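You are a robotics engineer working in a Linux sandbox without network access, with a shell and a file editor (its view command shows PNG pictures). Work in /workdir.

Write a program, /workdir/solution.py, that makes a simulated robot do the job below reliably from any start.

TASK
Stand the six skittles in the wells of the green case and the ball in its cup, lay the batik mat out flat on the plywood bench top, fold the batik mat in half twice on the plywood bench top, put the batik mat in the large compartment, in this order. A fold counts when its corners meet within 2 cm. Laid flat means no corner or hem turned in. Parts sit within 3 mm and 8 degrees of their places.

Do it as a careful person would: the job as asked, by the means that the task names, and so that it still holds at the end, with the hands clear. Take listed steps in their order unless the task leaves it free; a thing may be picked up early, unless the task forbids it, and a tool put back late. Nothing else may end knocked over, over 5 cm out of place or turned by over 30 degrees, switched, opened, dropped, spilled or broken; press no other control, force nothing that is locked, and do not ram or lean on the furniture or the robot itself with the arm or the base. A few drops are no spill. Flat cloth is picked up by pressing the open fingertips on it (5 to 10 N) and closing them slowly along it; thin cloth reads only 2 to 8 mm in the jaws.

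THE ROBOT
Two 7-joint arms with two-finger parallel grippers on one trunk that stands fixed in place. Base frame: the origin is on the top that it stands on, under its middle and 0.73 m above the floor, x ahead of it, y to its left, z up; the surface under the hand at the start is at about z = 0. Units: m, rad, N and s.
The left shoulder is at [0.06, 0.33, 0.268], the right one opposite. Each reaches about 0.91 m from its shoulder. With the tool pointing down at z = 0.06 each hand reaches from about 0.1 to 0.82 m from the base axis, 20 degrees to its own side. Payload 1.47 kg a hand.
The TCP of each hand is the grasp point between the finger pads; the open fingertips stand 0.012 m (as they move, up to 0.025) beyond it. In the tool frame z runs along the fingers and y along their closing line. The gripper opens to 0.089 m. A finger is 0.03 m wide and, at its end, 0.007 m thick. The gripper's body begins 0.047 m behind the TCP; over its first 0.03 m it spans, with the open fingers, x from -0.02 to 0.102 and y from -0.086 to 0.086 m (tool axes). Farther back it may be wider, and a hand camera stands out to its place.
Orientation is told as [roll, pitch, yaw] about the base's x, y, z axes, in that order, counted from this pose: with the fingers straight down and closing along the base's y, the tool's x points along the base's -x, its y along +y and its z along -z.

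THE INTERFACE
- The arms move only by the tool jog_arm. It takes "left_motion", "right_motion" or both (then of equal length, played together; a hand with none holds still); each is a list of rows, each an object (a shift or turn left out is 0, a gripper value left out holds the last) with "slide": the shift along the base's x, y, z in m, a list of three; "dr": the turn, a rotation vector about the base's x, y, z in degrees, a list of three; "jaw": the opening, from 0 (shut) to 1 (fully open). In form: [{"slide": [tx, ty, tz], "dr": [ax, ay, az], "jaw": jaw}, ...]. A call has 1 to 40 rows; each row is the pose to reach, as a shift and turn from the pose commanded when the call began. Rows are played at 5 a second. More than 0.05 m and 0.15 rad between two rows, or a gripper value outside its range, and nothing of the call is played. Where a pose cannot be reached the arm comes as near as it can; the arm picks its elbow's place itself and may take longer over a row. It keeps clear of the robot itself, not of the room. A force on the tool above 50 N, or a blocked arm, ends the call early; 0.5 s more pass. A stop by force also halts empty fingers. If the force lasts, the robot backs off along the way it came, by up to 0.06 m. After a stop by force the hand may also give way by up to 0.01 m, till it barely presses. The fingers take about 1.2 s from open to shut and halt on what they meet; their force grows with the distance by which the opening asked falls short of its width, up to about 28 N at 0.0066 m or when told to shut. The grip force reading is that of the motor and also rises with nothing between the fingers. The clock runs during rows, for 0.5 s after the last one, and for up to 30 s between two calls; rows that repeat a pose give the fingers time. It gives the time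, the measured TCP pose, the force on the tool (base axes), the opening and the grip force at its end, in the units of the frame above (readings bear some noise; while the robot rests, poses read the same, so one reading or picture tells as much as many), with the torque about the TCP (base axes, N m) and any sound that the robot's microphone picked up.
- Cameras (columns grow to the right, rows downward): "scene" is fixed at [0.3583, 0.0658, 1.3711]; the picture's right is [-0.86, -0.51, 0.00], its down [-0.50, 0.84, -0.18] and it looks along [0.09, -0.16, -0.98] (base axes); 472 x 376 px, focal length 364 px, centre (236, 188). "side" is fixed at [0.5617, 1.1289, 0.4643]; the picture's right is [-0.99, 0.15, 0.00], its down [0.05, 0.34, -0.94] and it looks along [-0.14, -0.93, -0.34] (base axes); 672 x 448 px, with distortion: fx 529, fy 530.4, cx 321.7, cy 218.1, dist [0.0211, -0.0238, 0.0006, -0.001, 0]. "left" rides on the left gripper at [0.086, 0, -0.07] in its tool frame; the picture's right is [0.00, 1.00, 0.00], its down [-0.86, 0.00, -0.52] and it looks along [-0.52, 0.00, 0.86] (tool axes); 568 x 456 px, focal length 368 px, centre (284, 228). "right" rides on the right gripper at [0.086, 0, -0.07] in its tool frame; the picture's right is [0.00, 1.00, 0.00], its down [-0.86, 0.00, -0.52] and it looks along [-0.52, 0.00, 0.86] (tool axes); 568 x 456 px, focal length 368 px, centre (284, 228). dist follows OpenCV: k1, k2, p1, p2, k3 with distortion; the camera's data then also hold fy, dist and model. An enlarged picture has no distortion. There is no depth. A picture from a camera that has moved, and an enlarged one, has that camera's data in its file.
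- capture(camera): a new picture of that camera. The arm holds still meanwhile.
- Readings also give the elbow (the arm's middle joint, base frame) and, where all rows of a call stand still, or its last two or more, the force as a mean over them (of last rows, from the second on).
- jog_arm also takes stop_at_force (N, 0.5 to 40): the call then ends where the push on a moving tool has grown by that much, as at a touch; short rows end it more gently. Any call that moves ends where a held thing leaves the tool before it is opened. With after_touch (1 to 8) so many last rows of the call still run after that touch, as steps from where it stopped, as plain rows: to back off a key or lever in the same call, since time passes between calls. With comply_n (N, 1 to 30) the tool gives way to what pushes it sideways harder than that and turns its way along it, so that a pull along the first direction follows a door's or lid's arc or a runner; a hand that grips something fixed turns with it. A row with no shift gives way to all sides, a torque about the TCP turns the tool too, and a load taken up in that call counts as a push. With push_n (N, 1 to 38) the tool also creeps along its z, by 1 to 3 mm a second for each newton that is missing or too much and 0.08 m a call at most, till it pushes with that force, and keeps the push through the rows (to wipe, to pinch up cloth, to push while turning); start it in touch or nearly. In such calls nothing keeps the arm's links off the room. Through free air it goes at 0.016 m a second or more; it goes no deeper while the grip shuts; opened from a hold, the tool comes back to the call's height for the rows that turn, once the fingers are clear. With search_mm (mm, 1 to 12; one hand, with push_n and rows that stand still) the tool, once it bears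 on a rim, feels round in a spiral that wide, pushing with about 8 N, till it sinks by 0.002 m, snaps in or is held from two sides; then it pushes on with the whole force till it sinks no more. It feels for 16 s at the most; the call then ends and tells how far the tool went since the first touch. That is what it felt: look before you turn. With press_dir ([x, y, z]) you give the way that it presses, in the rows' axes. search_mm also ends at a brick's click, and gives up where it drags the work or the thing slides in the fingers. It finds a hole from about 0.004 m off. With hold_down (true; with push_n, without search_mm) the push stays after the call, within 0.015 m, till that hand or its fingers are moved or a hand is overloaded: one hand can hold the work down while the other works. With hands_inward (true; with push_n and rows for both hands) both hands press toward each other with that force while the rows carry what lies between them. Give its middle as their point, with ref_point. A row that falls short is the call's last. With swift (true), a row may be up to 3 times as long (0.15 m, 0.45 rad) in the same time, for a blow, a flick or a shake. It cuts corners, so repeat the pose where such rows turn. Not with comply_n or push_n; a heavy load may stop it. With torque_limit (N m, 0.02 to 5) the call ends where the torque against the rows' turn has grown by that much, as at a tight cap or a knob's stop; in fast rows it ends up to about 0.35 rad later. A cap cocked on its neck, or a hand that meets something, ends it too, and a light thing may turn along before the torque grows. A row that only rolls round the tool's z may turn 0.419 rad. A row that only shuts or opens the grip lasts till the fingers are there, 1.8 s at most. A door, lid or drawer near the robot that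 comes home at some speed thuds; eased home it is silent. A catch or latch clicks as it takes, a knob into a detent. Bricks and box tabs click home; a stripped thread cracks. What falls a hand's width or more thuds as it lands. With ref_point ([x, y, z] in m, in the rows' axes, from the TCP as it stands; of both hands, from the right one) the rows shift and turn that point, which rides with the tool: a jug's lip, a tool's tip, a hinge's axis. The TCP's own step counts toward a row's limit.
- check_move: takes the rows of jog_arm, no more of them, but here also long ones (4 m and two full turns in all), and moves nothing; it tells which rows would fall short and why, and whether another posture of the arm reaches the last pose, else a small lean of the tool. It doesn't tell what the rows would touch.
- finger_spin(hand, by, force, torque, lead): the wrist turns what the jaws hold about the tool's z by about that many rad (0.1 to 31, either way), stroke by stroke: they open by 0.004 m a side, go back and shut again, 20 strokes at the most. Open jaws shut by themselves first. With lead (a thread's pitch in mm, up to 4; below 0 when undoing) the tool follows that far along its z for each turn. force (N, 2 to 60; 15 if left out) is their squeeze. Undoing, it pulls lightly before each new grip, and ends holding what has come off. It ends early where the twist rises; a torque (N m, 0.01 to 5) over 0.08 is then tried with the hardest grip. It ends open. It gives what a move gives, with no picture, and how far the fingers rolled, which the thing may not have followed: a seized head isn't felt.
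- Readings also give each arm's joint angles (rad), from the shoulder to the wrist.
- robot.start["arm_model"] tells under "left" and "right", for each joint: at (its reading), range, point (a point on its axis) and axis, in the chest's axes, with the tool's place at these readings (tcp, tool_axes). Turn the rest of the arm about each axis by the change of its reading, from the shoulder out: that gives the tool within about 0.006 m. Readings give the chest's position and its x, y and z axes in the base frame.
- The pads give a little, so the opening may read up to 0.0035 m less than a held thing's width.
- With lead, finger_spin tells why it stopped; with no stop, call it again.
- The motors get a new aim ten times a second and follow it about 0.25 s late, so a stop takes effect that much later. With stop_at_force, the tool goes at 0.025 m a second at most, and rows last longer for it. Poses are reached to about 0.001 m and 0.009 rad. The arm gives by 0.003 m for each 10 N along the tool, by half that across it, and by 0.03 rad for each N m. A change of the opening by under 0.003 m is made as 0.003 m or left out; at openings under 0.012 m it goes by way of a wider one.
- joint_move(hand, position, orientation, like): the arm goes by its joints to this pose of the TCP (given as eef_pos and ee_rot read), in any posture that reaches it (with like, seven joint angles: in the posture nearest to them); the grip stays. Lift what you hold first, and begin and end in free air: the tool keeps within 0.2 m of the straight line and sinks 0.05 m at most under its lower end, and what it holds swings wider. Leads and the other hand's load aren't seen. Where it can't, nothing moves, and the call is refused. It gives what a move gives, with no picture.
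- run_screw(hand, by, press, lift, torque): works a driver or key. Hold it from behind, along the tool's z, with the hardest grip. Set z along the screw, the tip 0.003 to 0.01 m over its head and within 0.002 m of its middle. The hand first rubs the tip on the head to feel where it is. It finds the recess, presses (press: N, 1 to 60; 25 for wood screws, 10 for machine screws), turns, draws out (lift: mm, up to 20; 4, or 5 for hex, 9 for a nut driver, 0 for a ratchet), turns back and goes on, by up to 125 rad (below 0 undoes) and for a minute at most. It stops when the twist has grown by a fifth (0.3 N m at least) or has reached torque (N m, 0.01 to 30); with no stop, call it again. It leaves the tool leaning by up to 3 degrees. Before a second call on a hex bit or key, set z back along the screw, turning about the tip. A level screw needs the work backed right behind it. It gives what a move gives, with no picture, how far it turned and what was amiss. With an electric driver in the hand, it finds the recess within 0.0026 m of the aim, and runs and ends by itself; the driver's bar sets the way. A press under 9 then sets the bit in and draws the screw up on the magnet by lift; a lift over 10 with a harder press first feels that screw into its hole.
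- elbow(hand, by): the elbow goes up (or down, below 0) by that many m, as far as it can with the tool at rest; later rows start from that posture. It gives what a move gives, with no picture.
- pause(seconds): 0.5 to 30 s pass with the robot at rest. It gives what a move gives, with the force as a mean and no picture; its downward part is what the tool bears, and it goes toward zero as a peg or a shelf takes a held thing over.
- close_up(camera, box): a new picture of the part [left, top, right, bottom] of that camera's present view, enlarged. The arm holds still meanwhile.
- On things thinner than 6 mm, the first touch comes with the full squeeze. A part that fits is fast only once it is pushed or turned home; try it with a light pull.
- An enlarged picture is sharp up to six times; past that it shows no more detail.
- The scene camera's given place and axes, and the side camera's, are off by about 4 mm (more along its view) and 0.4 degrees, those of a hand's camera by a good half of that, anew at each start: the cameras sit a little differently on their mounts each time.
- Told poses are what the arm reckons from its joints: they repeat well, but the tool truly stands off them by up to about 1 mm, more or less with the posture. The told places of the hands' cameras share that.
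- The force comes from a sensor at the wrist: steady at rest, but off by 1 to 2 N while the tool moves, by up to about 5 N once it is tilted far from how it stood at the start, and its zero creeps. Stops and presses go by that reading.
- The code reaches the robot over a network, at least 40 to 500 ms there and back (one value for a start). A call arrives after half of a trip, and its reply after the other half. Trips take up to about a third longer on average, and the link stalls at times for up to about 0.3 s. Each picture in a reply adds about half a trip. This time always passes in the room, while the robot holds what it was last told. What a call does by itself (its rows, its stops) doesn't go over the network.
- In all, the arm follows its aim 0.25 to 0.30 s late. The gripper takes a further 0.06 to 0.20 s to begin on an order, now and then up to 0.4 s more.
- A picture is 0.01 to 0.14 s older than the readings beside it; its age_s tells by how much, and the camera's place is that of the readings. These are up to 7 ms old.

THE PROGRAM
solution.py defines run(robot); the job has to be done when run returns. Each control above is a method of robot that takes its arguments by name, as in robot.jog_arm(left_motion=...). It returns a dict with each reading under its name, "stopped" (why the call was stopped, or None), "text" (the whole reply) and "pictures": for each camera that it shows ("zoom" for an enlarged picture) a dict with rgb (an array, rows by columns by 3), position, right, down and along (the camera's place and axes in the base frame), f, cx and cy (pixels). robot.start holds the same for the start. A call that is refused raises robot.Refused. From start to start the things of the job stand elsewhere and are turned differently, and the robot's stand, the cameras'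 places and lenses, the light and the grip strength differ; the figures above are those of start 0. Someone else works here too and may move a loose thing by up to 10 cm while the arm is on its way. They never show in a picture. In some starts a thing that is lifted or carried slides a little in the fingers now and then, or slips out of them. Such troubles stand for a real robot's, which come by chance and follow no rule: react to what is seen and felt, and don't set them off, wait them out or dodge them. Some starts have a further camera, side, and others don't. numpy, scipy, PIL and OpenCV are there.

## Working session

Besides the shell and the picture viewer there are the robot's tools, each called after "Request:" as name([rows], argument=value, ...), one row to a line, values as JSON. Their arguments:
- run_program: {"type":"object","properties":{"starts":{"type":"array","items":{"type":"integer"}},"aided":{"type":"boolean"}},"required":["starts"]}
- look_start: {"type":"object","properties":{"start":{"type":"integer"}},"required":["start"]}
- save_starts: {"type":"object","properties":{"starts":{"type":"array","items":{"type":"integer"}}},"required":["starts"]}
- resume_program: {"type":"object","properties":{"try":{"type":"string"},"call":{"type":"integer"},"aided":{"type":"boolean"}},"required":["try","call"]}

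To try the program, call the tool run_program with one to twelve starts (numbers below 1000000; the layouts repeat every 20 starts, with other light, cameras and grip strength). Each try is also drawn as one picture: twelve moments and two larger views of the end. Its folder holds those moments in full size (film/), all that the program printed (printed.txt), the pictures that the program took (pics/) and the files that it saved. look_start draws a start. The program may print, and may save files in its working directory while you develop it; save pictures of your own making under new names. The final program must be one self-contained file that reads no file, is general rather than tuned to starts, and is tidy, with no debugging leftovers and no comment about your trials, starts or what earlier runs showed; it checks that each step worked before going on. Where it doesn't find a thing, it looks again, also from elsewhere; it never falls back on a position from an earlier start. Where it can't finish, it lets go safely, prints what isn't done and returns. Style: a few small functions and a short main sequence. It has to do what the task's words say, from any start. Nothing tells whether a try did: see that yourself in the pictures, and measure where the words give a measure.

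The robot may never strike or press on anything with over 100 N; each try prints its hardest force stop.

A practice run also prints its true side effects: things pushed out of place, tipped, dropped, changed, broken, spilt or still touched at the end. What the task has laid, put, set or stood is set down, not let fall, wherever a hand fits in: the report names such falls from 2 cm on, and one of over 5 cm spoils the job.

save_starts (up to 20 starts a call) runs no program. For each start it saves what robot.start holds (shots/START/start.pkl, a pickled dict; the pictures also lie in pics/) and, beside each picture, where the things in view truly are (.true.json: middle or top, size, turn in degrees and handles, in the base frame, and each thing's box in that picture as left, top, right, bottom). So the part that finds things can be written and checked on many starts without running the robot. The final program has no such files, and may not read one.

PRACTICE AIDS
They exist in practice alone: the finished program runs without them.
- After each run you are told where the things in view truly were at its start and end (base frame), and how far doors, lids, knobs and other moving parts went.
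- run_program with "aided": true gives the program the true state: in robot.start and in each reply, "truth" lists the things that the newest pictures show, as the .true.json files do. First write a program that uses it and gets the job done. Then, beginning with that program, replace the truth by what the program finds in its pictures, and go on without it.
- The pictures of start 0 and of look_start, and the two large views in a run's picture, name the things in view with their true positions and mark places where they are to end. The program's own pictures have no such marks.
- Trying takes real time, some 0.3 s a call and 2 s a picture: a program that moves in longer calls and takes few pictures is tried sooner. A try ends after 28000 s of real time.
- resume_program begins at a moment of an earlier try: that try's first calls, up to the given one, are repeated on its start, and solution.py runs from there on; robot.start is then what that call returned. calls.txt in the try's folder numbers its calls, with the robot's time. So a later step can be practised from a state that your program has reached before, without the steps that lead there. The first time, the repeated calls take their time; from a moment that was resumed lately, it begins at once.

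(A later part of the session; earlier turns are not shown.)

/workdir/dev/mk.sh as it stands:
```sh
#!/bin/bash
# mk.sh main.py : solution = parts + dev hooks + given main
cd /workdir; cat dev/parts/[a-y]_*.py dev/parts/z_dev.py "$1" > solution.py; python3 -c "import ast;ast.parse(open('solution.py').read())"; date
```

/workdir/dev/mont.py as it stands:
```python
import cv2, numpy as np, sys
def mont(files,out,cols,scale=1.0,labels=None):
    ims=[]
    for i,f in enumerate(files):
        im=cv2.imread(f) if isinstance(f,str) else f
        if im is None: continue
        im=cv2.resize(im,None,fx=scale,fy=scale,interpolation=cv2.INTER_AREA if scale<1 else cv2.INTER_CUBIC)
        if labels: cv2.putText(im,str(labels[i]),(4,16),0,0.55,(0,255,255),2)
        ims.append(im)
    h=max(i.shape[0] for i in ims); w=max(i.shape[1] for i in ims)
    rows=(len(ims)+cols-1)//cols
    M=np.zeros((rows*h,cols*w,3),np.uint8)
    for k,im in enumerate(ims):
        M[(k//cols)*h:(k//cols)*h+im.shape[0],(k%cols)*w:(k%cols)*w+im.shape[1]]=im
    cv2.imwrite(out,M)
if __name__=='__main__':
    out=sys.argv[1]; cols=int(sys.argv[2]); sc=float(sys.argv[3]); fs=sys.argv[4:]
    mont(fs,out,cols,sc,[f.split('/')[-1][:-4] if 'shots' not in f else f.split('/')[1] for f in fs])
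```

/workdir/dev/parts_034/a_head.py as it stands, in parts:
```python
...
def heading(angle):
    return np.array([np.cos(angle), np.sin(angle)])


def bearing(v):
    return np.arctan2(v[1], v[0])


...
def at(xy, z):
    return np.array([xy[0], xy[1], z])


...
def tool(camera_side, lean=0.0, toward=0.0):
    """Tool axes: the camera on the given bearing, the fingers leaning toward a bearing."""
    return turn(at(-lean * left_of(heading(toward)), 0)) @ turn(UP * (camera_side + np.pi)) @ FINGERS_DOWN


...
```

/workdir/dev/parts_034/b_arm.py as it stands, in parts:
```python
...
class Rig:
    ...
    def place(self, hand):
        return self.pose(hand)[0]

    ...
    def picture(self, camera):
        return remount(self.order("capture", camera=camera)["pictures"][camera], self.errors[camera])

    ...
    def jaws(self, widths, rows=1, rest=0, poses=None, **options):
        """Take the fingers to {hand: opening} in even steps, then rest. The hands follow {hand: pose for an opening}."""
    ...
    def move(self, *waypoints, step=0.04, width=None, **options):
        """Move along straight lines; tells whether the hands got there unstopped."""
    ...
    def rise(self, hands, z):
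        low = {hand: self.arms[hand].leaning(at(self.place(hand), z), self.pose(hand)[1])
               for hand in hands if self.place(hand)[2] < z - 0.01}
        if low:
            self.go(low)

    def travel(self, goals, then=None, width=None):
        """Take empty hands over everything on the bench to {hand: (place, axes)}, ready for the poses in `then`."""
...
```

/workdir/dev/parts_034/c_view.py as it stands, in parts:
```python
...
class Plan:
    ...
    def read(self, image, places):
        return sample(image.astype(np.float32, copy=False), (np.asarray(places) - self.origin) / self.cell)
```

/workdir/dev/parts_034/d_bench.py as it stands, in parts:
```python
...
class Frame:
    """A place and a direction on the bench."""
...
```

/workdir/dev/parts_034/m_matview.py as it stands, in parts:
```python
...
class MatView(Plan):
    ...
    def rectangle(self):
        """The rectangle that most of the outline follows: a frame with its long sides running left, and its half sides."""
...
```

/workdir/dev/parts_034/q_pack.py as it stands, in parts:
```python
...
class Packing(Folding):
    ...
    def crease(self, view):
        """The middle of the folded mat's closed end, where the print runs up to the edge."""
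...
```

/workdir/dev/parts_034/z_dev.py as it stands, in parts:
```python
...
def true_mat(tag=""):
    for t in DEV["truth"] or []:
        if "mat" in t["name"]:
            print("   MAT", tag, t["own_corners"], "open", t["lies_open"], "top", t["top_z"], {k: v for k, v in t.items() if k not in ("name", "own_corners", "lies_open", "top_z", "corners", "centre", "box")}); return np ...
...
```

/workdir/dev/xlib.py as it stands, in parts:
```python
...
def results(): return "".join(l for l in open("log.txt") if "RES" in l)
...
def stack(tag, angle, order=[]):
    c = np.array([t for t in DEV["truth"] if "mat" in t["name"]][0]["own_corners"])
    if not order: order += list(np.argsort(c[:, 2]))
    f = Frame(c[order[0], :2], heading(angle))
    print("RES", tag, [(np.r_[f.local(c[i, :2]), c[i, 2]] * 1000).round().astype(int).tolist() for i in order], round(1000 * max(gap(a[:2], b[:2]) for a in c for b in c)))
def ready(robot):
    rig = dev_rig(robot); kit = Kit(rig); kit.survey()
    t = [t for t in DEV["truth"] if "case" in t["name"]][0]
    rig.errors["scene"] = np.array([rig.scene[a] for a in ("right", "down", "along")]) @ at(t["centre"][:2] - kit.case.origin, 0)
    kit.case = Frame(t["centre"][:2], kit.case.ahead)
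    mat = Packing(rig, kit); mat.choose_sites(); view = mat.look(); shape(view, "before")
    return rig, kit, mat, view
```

Request:
resume_program(try="027_start30", call=235, aided=true)

```text
start 30: the program ran to its end; ended at 456 s after 24 calls; force stops 0; side effects: game mat is still touched; picture: runs/047_start30/film.png
truly, at the start (base frame, m): green game case middle [0.667, 0.127, 0.012], turned 172.0 degrees; red ball middle [0.556, 0.092, 0.02], turned 172.0 degrees; wooden skittle middle [0.755, 0.11, 0.041], turned 172.0 degrees; wooden skittle middle [0.687, 0.114, 0.041], turned 172.0 degrees; wooden skittle middle [0.621, 0.128, 0.041], turned 172.0 degrees; wooden skittle middle [0.738, 0.021, 0.041], turned 172.0 degrees; wooden skittle middle [0.672, 0.036, 0.041], turned 172.0 degrees; wooden skittle middle [0.604, 0.04, 0.041], turned 172.0 degrees; batik mat middle [0.438, 0.165, 0.021], its own corners [[0.494, 0.091, 0.001], [0.332, 0.145, 0.001], [0.384, 0.111, 0.019], [0.538, 0.197, 0.001]], 22% lying open; plywood bench top top [0.546, -0.058, 0.0], turned -180.0 degrees; large compartment top [0.66, 0.079, 0.004], turned 172.0 degrees
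truly, at the end (base frame, m): green game case middle [0.667, 0.127, 0.012], turned 172.0 degrees; red ball middle [0.577, 0.258, 0.024], turned -177.0 degrees; wooden skittle middle [0.787, 0.234, 0.041], turned 172.0 degrees; wooden skittle middle [0.748, 0.197, 0.041], turned 172.0 degrees; wooden skittle middle [0.678, 0.206, 0.041], turned 172.0 degrees; wooden skittle middle [0.609, 0.216, 0.041], turned 172.0 degrees; wooden skittle middle [0.649, 0.253, 0.041], turned 172.0 degrees; wooden skittle middle [0.718, 0.243, 0.041], turned 172.0 degrees; batik mat middle [0.36, 0.026, 0.122], its own corners [[0.42, 0.061, 0.019], [0.4, 0.056, 0.016], [0.418, 0.072, 0.035], [0.417, 0.043, 0.023]], 6% lying open; plywood bench top top [0.546, -0.058, 0.0], turned -180.0 degrees; large compartment top [0.66, 0.079, 0.004], turned 172.0 degrees
Trouble("the right hand can't reach [0.31 0.01 0.24]")
```

```bash
cd /workdir; for R in $(ls -d runs/* | tail -2); do grep -E "take|hang|   step|   before|missed|Trouble" $R/log.txt | cut -c1-200; grep -E "jog_a" $R/log.txt | grep -oE "o[0-9.]+ " | tr -d '\n'; echo; done; A=$(ls -d runs/* | tail -2 | head -1); python3 dev/mont.py dev/m1.png 5 0.6 $(ls $A/pics/*zoom.png | tail -8; ls $A/pics/*.png | tail -1; ls $R/pics/*zoom.png | tail -5; ls $R/pics/*.png | tail -1)
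```

```text
   before sides [289 403] area 0.981 flaws [9 3 5 5] 9 bare 15 true [[-139, -206, 7], [-147, 206, 1], [143, 199, 1], [137, -205, 3]] gaps [276 289 404 412 493 499]
   missed []
   MAT hang [[0.27, -0.159, 0.019], [0.272, -0.139, 0.013], [0.526, -0.007, 0.032], [0.516, -0.031, 0.002]] open 0.07 top 0.22 {}
   step1 sides [202 291] area 0.502 flaws [ 5  0 13  5] 12 bare 278 true [[96, 151, 1], [102, 135, 2], [64, -138, 36], [96, -131, 13]] gaps [ 17  39 266 277 282 292]
   missed []
   MAT hang [[0.316, -0.036, 0.001], [0.366, 0.015, 0.031], [0.415, -0.004, 0.025], [0.388, -0.032, 0.001]] open 0.15 top 0.171 {}
   step2 sides [159 201] area 0.253 flaws [13  1 18 25] 19 bare 176 true [[2, 33, 1], [46, 101, 3], [63, 81, 24], [91, -5, 3]] gaps [ 34  80  81  92  97 115]
o40.0 o40.0 o40.0 o40.0 o40.0 o40.0 o40.3 o40.3 o3.2 o2.3 o3.2 o2.3 o3.2 o2.3 o3.2 o2.3 o3.2 o2.3 o40.0 o40.3 o40.0 o40.3 o40.0 o40.3 o40.0 o40.3 o50.0 o50.4 o50.0 o50.4 o50.8 o50.8 o10.8 o8.5 o10.8 o3.2 o10.8 o3.2 o10.8 o3.2 o10.8 o3.2 o50.0 o50.0 o50.0 o50.0 o50.0 o50.0 
   before sides [142 407] area 0.490 flaws [ 0  3 11  5] 8 bare 362 true [[60, -207, 1], [57, 209, 1], [65, 204, 1], [57, -208, 6]] gaps [  6   9 411 412 416 417]
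   missed []
   MAT hang [[0.472, -0.054, 0.032], [0.457, -0.067, 0.028], [0.476, -0.056, 0.047], [0.47, -0.073, 0.035]] open 0.06 top 0.241 {}
    raise Trouble(f"the {hand} hand can't reach {np.round(pose[0], 2)}")
<run_path>.Trouble: the right hand can't reach [0.31 0.01 0.24]
o39.6 o40.3 o49.7 o50.4 o49.7 o50.4 o50.4 o50.0 o4.9 o7.2 o4.9 o5.6 o4.9 o5.6 o4.9 o5.6 o4.9 o5.6 
```

View /workdir/dev/m1.png

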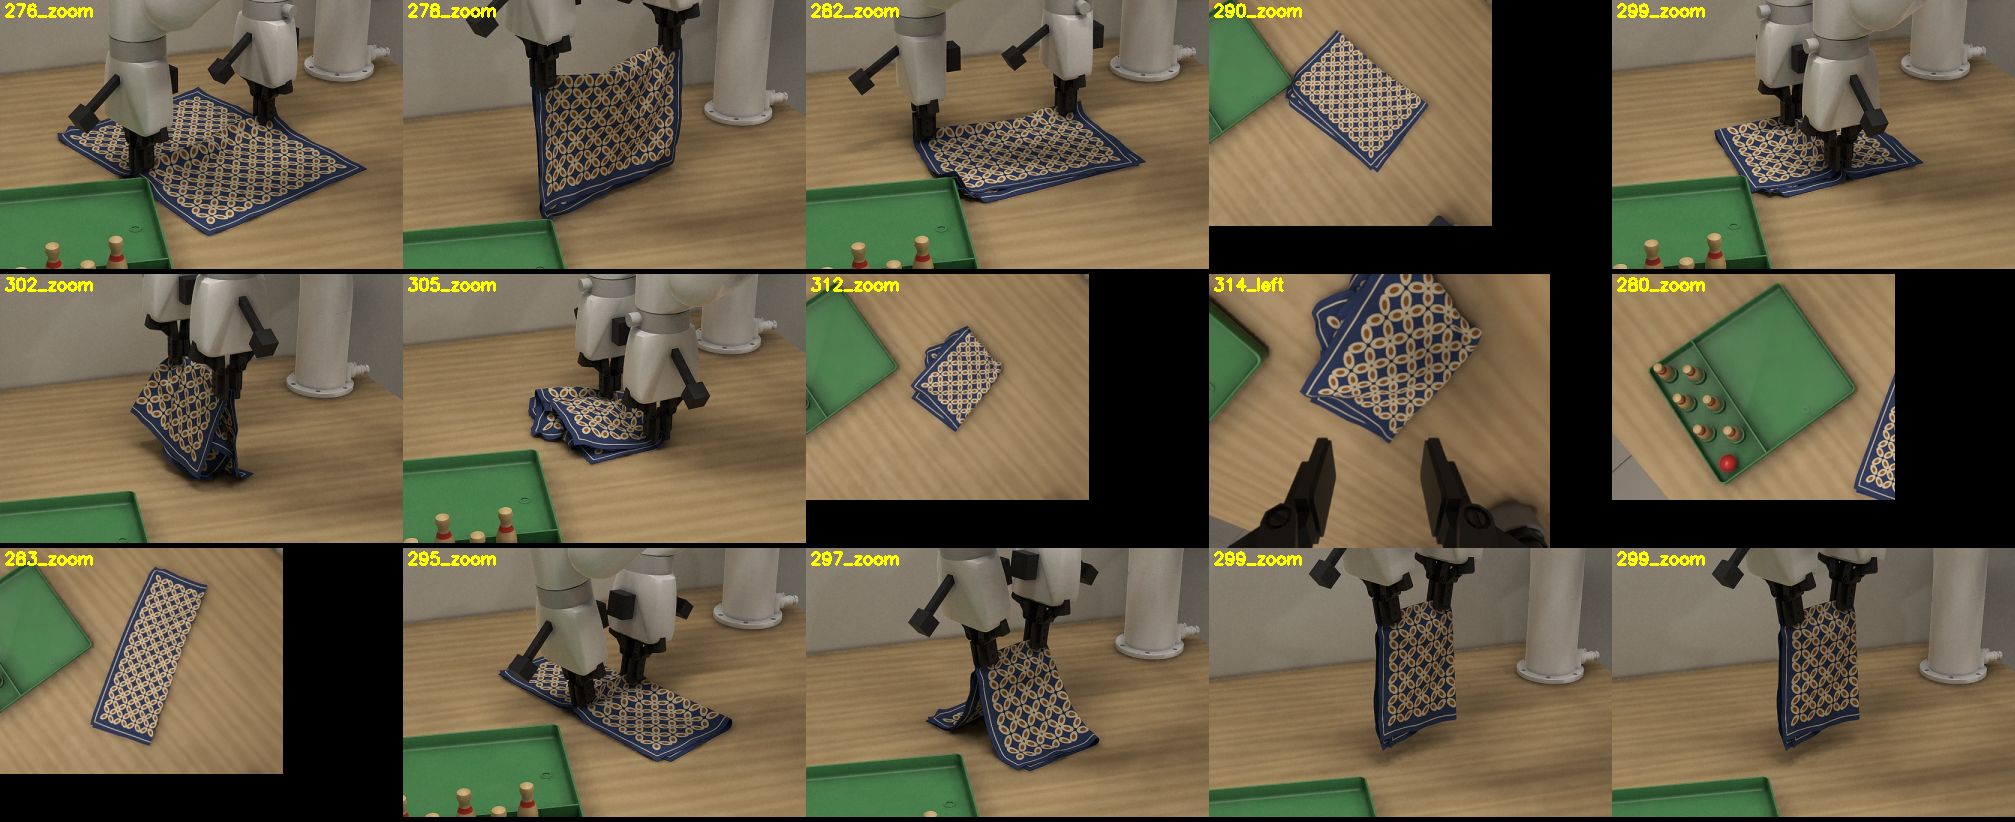

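```bash
cd /workdir; for n in 35 39; do echo == $n; awk '/   step2/{p=1} p' runs/034_start$n/log.txt | grep -E "MAT staged|   step[23]|plan|take|jog_a" | sed -e 's/ {}//; s/\b0\.\([0-9]\)/.\1/g; s/, /,/g; s/ c\.[0-9]* s.*//; s/area.*true//' | cut -c1-130 | awk 'NR<=30' | grep -vE " \.05[78]\]| \.03 \]| \.031\]| \.17"; done; echo == 038; grep -E "take|jog_a" runs/038_start30/log.txt | sed -e 's/\b0\.\([0-9]\)/.\1/g; s/, /,/g; s/ c\.[0-9]* s.*//' | grep -vE " \.05[78]\]| \.03 \]| \.031\]| \.17" | head -16
for n in 33 35 36 37 39 40 41 43 45; do awk '/   step1/{p=1} /   step2/{p=0} p' runs/034_start$n/log.txt | grep -E "jog_a" | grep -oE " o[0-9.]+ " | tr -d '\n'; echo; done
cd dev; cat > main_x19.py <<'E'
exec(open("/workdir/dev/xlib.py").read())
def work(robot):
    rig, kit, mat, view = ready(robot)
    end = mat.crease(view); a = bearing(-end.inward); f = Frame(view.rectangle()[0].origin, heading(a)); stack("start", a)
    def drag(p, way, force, axes):
        rig.travel({"left": (at(p, 0.06), axes)}, None, 0.06)
        rig.move({"left": (at(p, 0.03), axes)}, stop_at_force=5); rig.jaws({"left": 0.06}, rest=4, push_n=force)
        rig.move({"left": (rig.place("left") + at(way, 0), None)}, step=0.005, push_n=force)
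        rig.rise(["left"], 0.17); rig.picture("left"); true_mat(); stack(f"drag {way} {force}", a)
    axes = tool(a)
    drag(f(0.075, 0), 0.03 * f.ahead, 10, axes)
    drag(f(-0.03, 0), -0.03 * f.ahead, 10, axes)
    drag(f(0, 0), 0.03 * f.left, 20, axes)
    return results()
E
./mk.sh dev/main_x19.py
```

```text
== 35
   step2 sides [145 203]  [[72,98,21],[65,96,8],[68,104,1],[67,96,24]] gaps [ 7 11 15 16 21 24]
   plan -1 .61 [.475 .168 .047 .04 ] [-65.345   2.703   2.703] 12 17
   take left [ .438 -.063] -> [ .436 -.063] 115 .0 False
#329 t559.9 jog_a L [ .431 -.052  .029] r[  -4    0 -155] F[.3,-.4,.4] o45.5 c0.21 s0.0
#330 t561.4 jog_a L [ .432 -.053  .025] r[  -4    0 -155] F[-.5,.5,7.6] o45.9 c0.21 s0.0
#331 t564.4 jog_a L [ .427 -.042  .027] r[ -15    0 -155] F[1.7,-3.4,6.4] o9.2 c0.21 s0.0
#332 t565.5 jog_a L [ .424 -.038  .042] r[  -1    0 -156] F[.2,-.8,-.2] o3.6 c0.21 s0.0
#333 t567.5 jog_a L [ .425 -.039  .043] r[  -1    0 -156] F[.4,-.1,.3] o44.9 c0.21 s0.0
   take left [ .436 -.063] -> [ .436 -.061] 115 .0 False
#338 t574.1 jog_a L [ .43  -.05   .024] r[  -4    0 -155] F[-1.4,.5,7.5] o49.5 c0.22 s0.0
#339 t577.1 jog_a L [ .425 -.038  .027] r[ -14    0 -156] F[1.4,-3.2,5.6] o11.9 c0.21 s0.0
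#340 t578.7 jog_a L [ .424 -.035  .042] r[  -1    0 -155] F[.3,-.2,-.1] o3.3 c0.21 s0.0
#341 t580.8 jog_a L [ .423 -.035  .042] r[  -1    0 -155] F[.2,-.5,.1] o49.5 c0.21 s0.0
   take left [ .436 -.061] -> [ .435 -.057] 115 .0 False
#344 t583.9 jog_a L [ .428 -.042  .059] r[   0    0 -156] F[.8,-.6,.2] o53.5 c0.21 s0.0
#346 t587.2 jog_a L [ .43  -.044  .024] r[  -3    0 -155] F[-.5,1.0,6.3] o54.1 c0.22 s0.0
#347 t590.4 jog_a L [ .423 -.029  .027] r[ -15    0 -155] F[1.6,-3.4,6.8] o10.6 c0.21 s0.0
#348 t591.6 jog_a L [ .421 -.025  .042] r[  -1    0 -155] F[.3,-.4,-.1] o10.6 c0.22 s0.0
   MAT staged [[.384,.191,.022],[.385,.187,.009],[.377,.187,.001],[.394,.191,.018]] open .22 top .049
#351 t599.0 jog_a L [.821 .206 .05 ] r[ 18  -4 -88] F[.7,-.4,.2] o9.9 c0.15 s-.2
#352 t601.0 jog_a L [.822 .206 .05 ] r[ 18  -4 -88] F[.6,-.4,-.4] o32.7 c0.15 s-.2
#353 t602.7 jog_a L [.821 .205 .19 ] r[ 21  -5 -88] F[.4,-.7,.0] o32.7 c0.21 s-.2
== 39
   step2 sides [144 200]  [[73,95,1],[67,108,17],[57,97,9],[67,101,1]] gaps [ 9 13 17 17 18 21]
   plan -1 .33 [ .387  .166 -.413  .04 ] [-65.081 -23.669 -13.669] 8 17
   take left [ .396 -.064] -> [ .396 -.064] 115 .0 False
#277 t475.7 jog_a L [ .39  -.055  .025] r[  -4    0 -155] F[-1.5,.5,6.9] o46.0 c0.20 s0.0
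#278 t478.8 jog_a L [ .386 -.043  .028] r[ -15    0 -155] F[.7,-1.6,8.0] o6.0 c0.20 s0.0
#279 t480.7 jog_a L [ .384 -.04   .042] r[   0    0 -155] F[-.3,.1,-.6] o3.2 c0.20 s0.0
#280 t482.8 jog_a L [ .384 -.041  .042] r[   0    0 -155] F[-.2,.0,-.6] o45.2 c0.20 s0.0
   take left [ .396 -.064] -> [ .395 -.064] 115 .0 False
#285 t489.7 jog_a L [ .389 -.052  .024] r[  -4    0 -155] F[-2.0,.3,7.4] o50.0 c0.20 s0.0
#286 t493.1 jog_a L [ .383 -.039  .027] r[ -15    0 -155] F[.7,-1.7,6.4] o8.0 c0.20 s0.0
#287 t494.4 jog_a L [ .381 -.036  .043] r[   0    0 -155] F[-.1,-.1,-.3] o7.2 c0.20 s0.0
#288 t496.8 jog_a L [.454 .137 .04 ] r[   0    0 -113] F[-.3,-.5,-.2] o6.4 c0.23 s-.0
   MAT staged [[.32,.229,.001],[.313,.223,.018],[.32,.213,.01],[.313,.224,.001]] open .21 top .047
#290 t501.4 jog_a L [.731 .075 .05 ] r[   6    0 -104] F[.0,-.1,-.5] o6.4 c0.18 s-.1
#291 t503.4 jog_a L [.731 .075 .05 ] r[   6    0 -104] F[-.2,-.1,.0] o32.8 c0.18 s-.1
#292 t504.9 jog_a L [.731 .075 .189] r[   9   -1 -104] F[.0,.1,-.8] o32.8 c0.22 s-.1
   step3 sides [146 206]  [[73,95,6],[69,96,20],[62,88,13],[68,102,5]] gaps [ 9 13 14 15 17 18]
   step3 sides [146 206]  [[72,96,6],[69,96,20],[62,88,13],[67,103,5]] gaps [ 9 13 14 15 17 18]
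   step3 sides [146 206]  [[72,96,6],[69,96,20],[62,88,13],[67,103,5]] gaps [ 9 13 14 15 17 18]
   step3 sides [147 206]  [[72,96,6],[69,96,20],[62,88,13],[67,103,5]] gaps [ 9 13 14 15 17 18]
   step3 sides [146 206]  [[72,95,6],[69,96,20],[62,88,13],[68,102,5]] gaps [ 9 13 14 15 17 18]
   step3 sides [146 206]  [[72,96,6],[69,96,20],[62,88,13],[67,103,5]] gaps [ 9 13 14 15 17 18]
   step3 sides [147 206]  [[73,95,6],[70,96,20],[62,88,13],[68,102,5]] gaps [ 9 13 14 15 17 18]
   step3 sides [146 206]  [[72,96,6],[69,96,20],[62,88,13],[67,103,5]] gaps [ 9 13 14 15 17 18]
== 038
   take right [ .543 -.259] -> [ .533 -.258] 115 .0 False
#11 t429.2 jog_a R [ .529 -.248  .025] r[  -3    0 -155] F[-2.0,-.5,7.4] o40.9 c0.14 s0.6
#12 t436.9 jog_a R [ .525 -.236  .026] r[  -7    0 -155] F[1.1,-.1,5.6] o5.2 c0.14 s0.6
#13 t438.4 jog_a R [ .523 -.235  .043] r[   0    0 -155] F[.2,.3,.1] o2.3 c0.16 s0.6
#14 t440.6 jog_a R [ .523 -.235  .043] r[   0    0 -155] F[.1,.3,.3] o40.3 c0.16 s0.6
   take right [ .533 -.258] -> [ .54  -.258] 115 .0 False
#19 t447.6 jog_a R [ .536 -.246  .025] r[  -2    0 -155] F[-2.0,.0,7.6] o45.2 c0.14 s0.6
#20 t455.6 jog_a R [ .53  -.232  .026] r[  -8    0 -155] F[-.2,-1.2,7.3] o6.8 c0.14 s0.5
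#21 t457.2 jog_a R [ .528 -.232  .044] r[   0    0 -155] F[.2,.3,.2] o2.3 c0.16 s0.6
#22 t459.9 jog_a R [ .528 -.232  .044] r[   0    0 -155] F[.3,.3,.3] o44.5 c0.16 s0.6
   take right [ .54  -.258] -> [ .541 -.257] 115 .0 False
#27 t466.9 jog_a R [ .535 -.243  .024] r[  -2    0 -155] F[-2.7,-.7,8.5] o49.1 c0.14 s0.5
#28 t474.9 jog_a R [ .529 -.227  .026] r[  -7    1 -155] F[-.1,-.3,6.1] o5.9 c0.14 s0.5
#29 t476.4 jog_a R [ .527 -.226  .044] r[   0    0 -155] F[.2,.6,.5] o3.6 c0.16 s0.5
#31 t480.0 jog_a R [ .433 -.021  .16 ] r[   0    0 -155] F[-.3,.2,.3] o3.6 c0.09 s0.5
   take right [.37  .112] -> [.363 .111] -65 .0 False
 o39.9  o39.9  o39.9  o40.5  o7.2  o7.2  o7.2  o7.2  o7.2  o41.1  o41.1 
 o39.9  o39.9  o39.9  o40.3  o7.3  o7.3  o7.3  o7.3  o7.3  o41.3  o41.3 
 o39.7  o39.7  o39.7  o40.3  o4.3  o4.3  o4.3  o4.3  o4.3  o41.5  o41.5 
 o40.0  o40.0  o40.0  o40.5  o6.0  o3.2  o3.2  o3.2  o3.2  o41.3  o41.3 
 o40.4  o40.4  o40.4  o40.8  o4.4  o2.7  o2.7  o2.7  o2.7  o40.8  o40.8 
 o40.0  o40.0  o40.0  o40.3  o3.5  o3.5  o3.5  o3.5  o3.5  o40.3  o40.3 
 o40.5  o40.5  o40.5  o41.1  o4.4  o2.7  o2.7  o2.7  o2.7  o2.7  o40.8  o40.8 
 o40.3  o40.3  o40.3  o41.2  o3.2  o3.2  o3.2  o3.2  o3.2  o40.7  o40.7 
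 o39.7  o39.7  o39.7  o40.5  o2.7  o2.7  o2.7  o2.7  o2.7  o40.8  o40.8 
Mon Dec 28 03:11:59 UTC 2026
```

Request:
resume_program(try="027_start30", call=252, aided=true)

```text
start 30: the program ran to its end; ended at 471 s after 22 calls; force stops 0; side effects: none; picture: runs/048_start30/film.png
truly, at the start (base frame, m): green game case middle [0.667, 0.127, 0.012], turned 172.0 degrees; red ball middle [0.556, 0.092, 0.02], turned 172.0 degrees; wooden skittle middle [0.755, 0.11, 0.041], turned 172.0 degrees; wooden skittle middle [0.687, 0.114, 0.041], turned 172.0 degrees; wooden skittle middle [0.621, 0.128, 0.041], turned 172.0 degrees; wooden skittle middle [0.738, 0.021, 0.041], turned 172.0 degrees; wooden skittle middle [0.672, 0.036, 0.041], turned 172.0 degrees; wooden skittle middle [0.604, 0.04, 0.041], turned 172.0 degrees; batik mat middle [0.438, 0.165, 0.021], its own corners [[0.494, 0.091, 0.001], [0.332, 0.145, 0.001], [0.384, 0.111, 0.019], [0.538, 0.197, 0.001]], 22% lying open; plywood bench top top [0.546, -0.058, 0.0], turned -180.0 degrees; large compartment top [0.66, 0.079, 0.004], turned 172.0 degrees
truly, at the end (base frame, m): green game case middle [0.667, 0.127, 0.012], turned 172.0 degrees; red ball middle [0.577, 0.258, 0.024], turned -177.0 degrees; wooden skittle middle [0.787, 0.234, 0.041], turned 172.0 degrees; wooden skittle middle [0.748, 0.197, 0.041], turned 172.0 degrees; wooden skittle middle [0.678, 0.206, 0.041], turned 172.0 degrees; wooden skittle middle [0.609, 0.216, 0.041], turned 172.0 degrees; wooden skittle middle [0.649, 0.253, 0.041], turned 172.0 degrees; wooden skittle middle [0.718, 0.243, 0.041], turned 172.0 degrees; batik mat middle [0.366, 0.011, 0.004], its own corners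 [[0.377, 0.126, 0.016], [0.385, 0.126, 0.001], [0.393, 0.123, 0.001], [0.378, 0.133, 0.011]], 26% lying open; plywood bench top top [0.546, -0.058, 0.0], turned -180.0 degrees; large compartment top [0.66, 0.079, 0.004], turned 172.0 degrees
Trouble('a move ended early (stopped in row 3 (left hand): the held thing left the tool; the commanded pose is now the measured one)')
```

```bash
cd /workdir; R=$(ls -d runs/* | tail -1); grep "MAT" $R/log.txt | tail -4 | cut -c1-130;  python3 dev/mont.py dev/m1.png 3 0.7 $(ls $R/pics/*.png | tail -3)
```

```text
   MAT  [[0.373, 0.126, 0.016], [0.381, 0.126, 0.001], [0.389, 0.123, 0.001], [0.374, 0.132, 0.011]] open 0.26 top 0.021 {}
   MAT before [[0.373, 0.126, 0.016], [0.381, 0.126, 0.001], [0.389, 0.123, 0.001], [0.374, 0.132, 0.011]] open 0.26 top 0.021 {}
   MAT  [[0.39, 0.098, 0.016], [0.397, 0.098, 0.001], [0.406, 0.096, 0.001], [0.39, 0.105, 0.011]] open 0.26 top 0.02 {}
```

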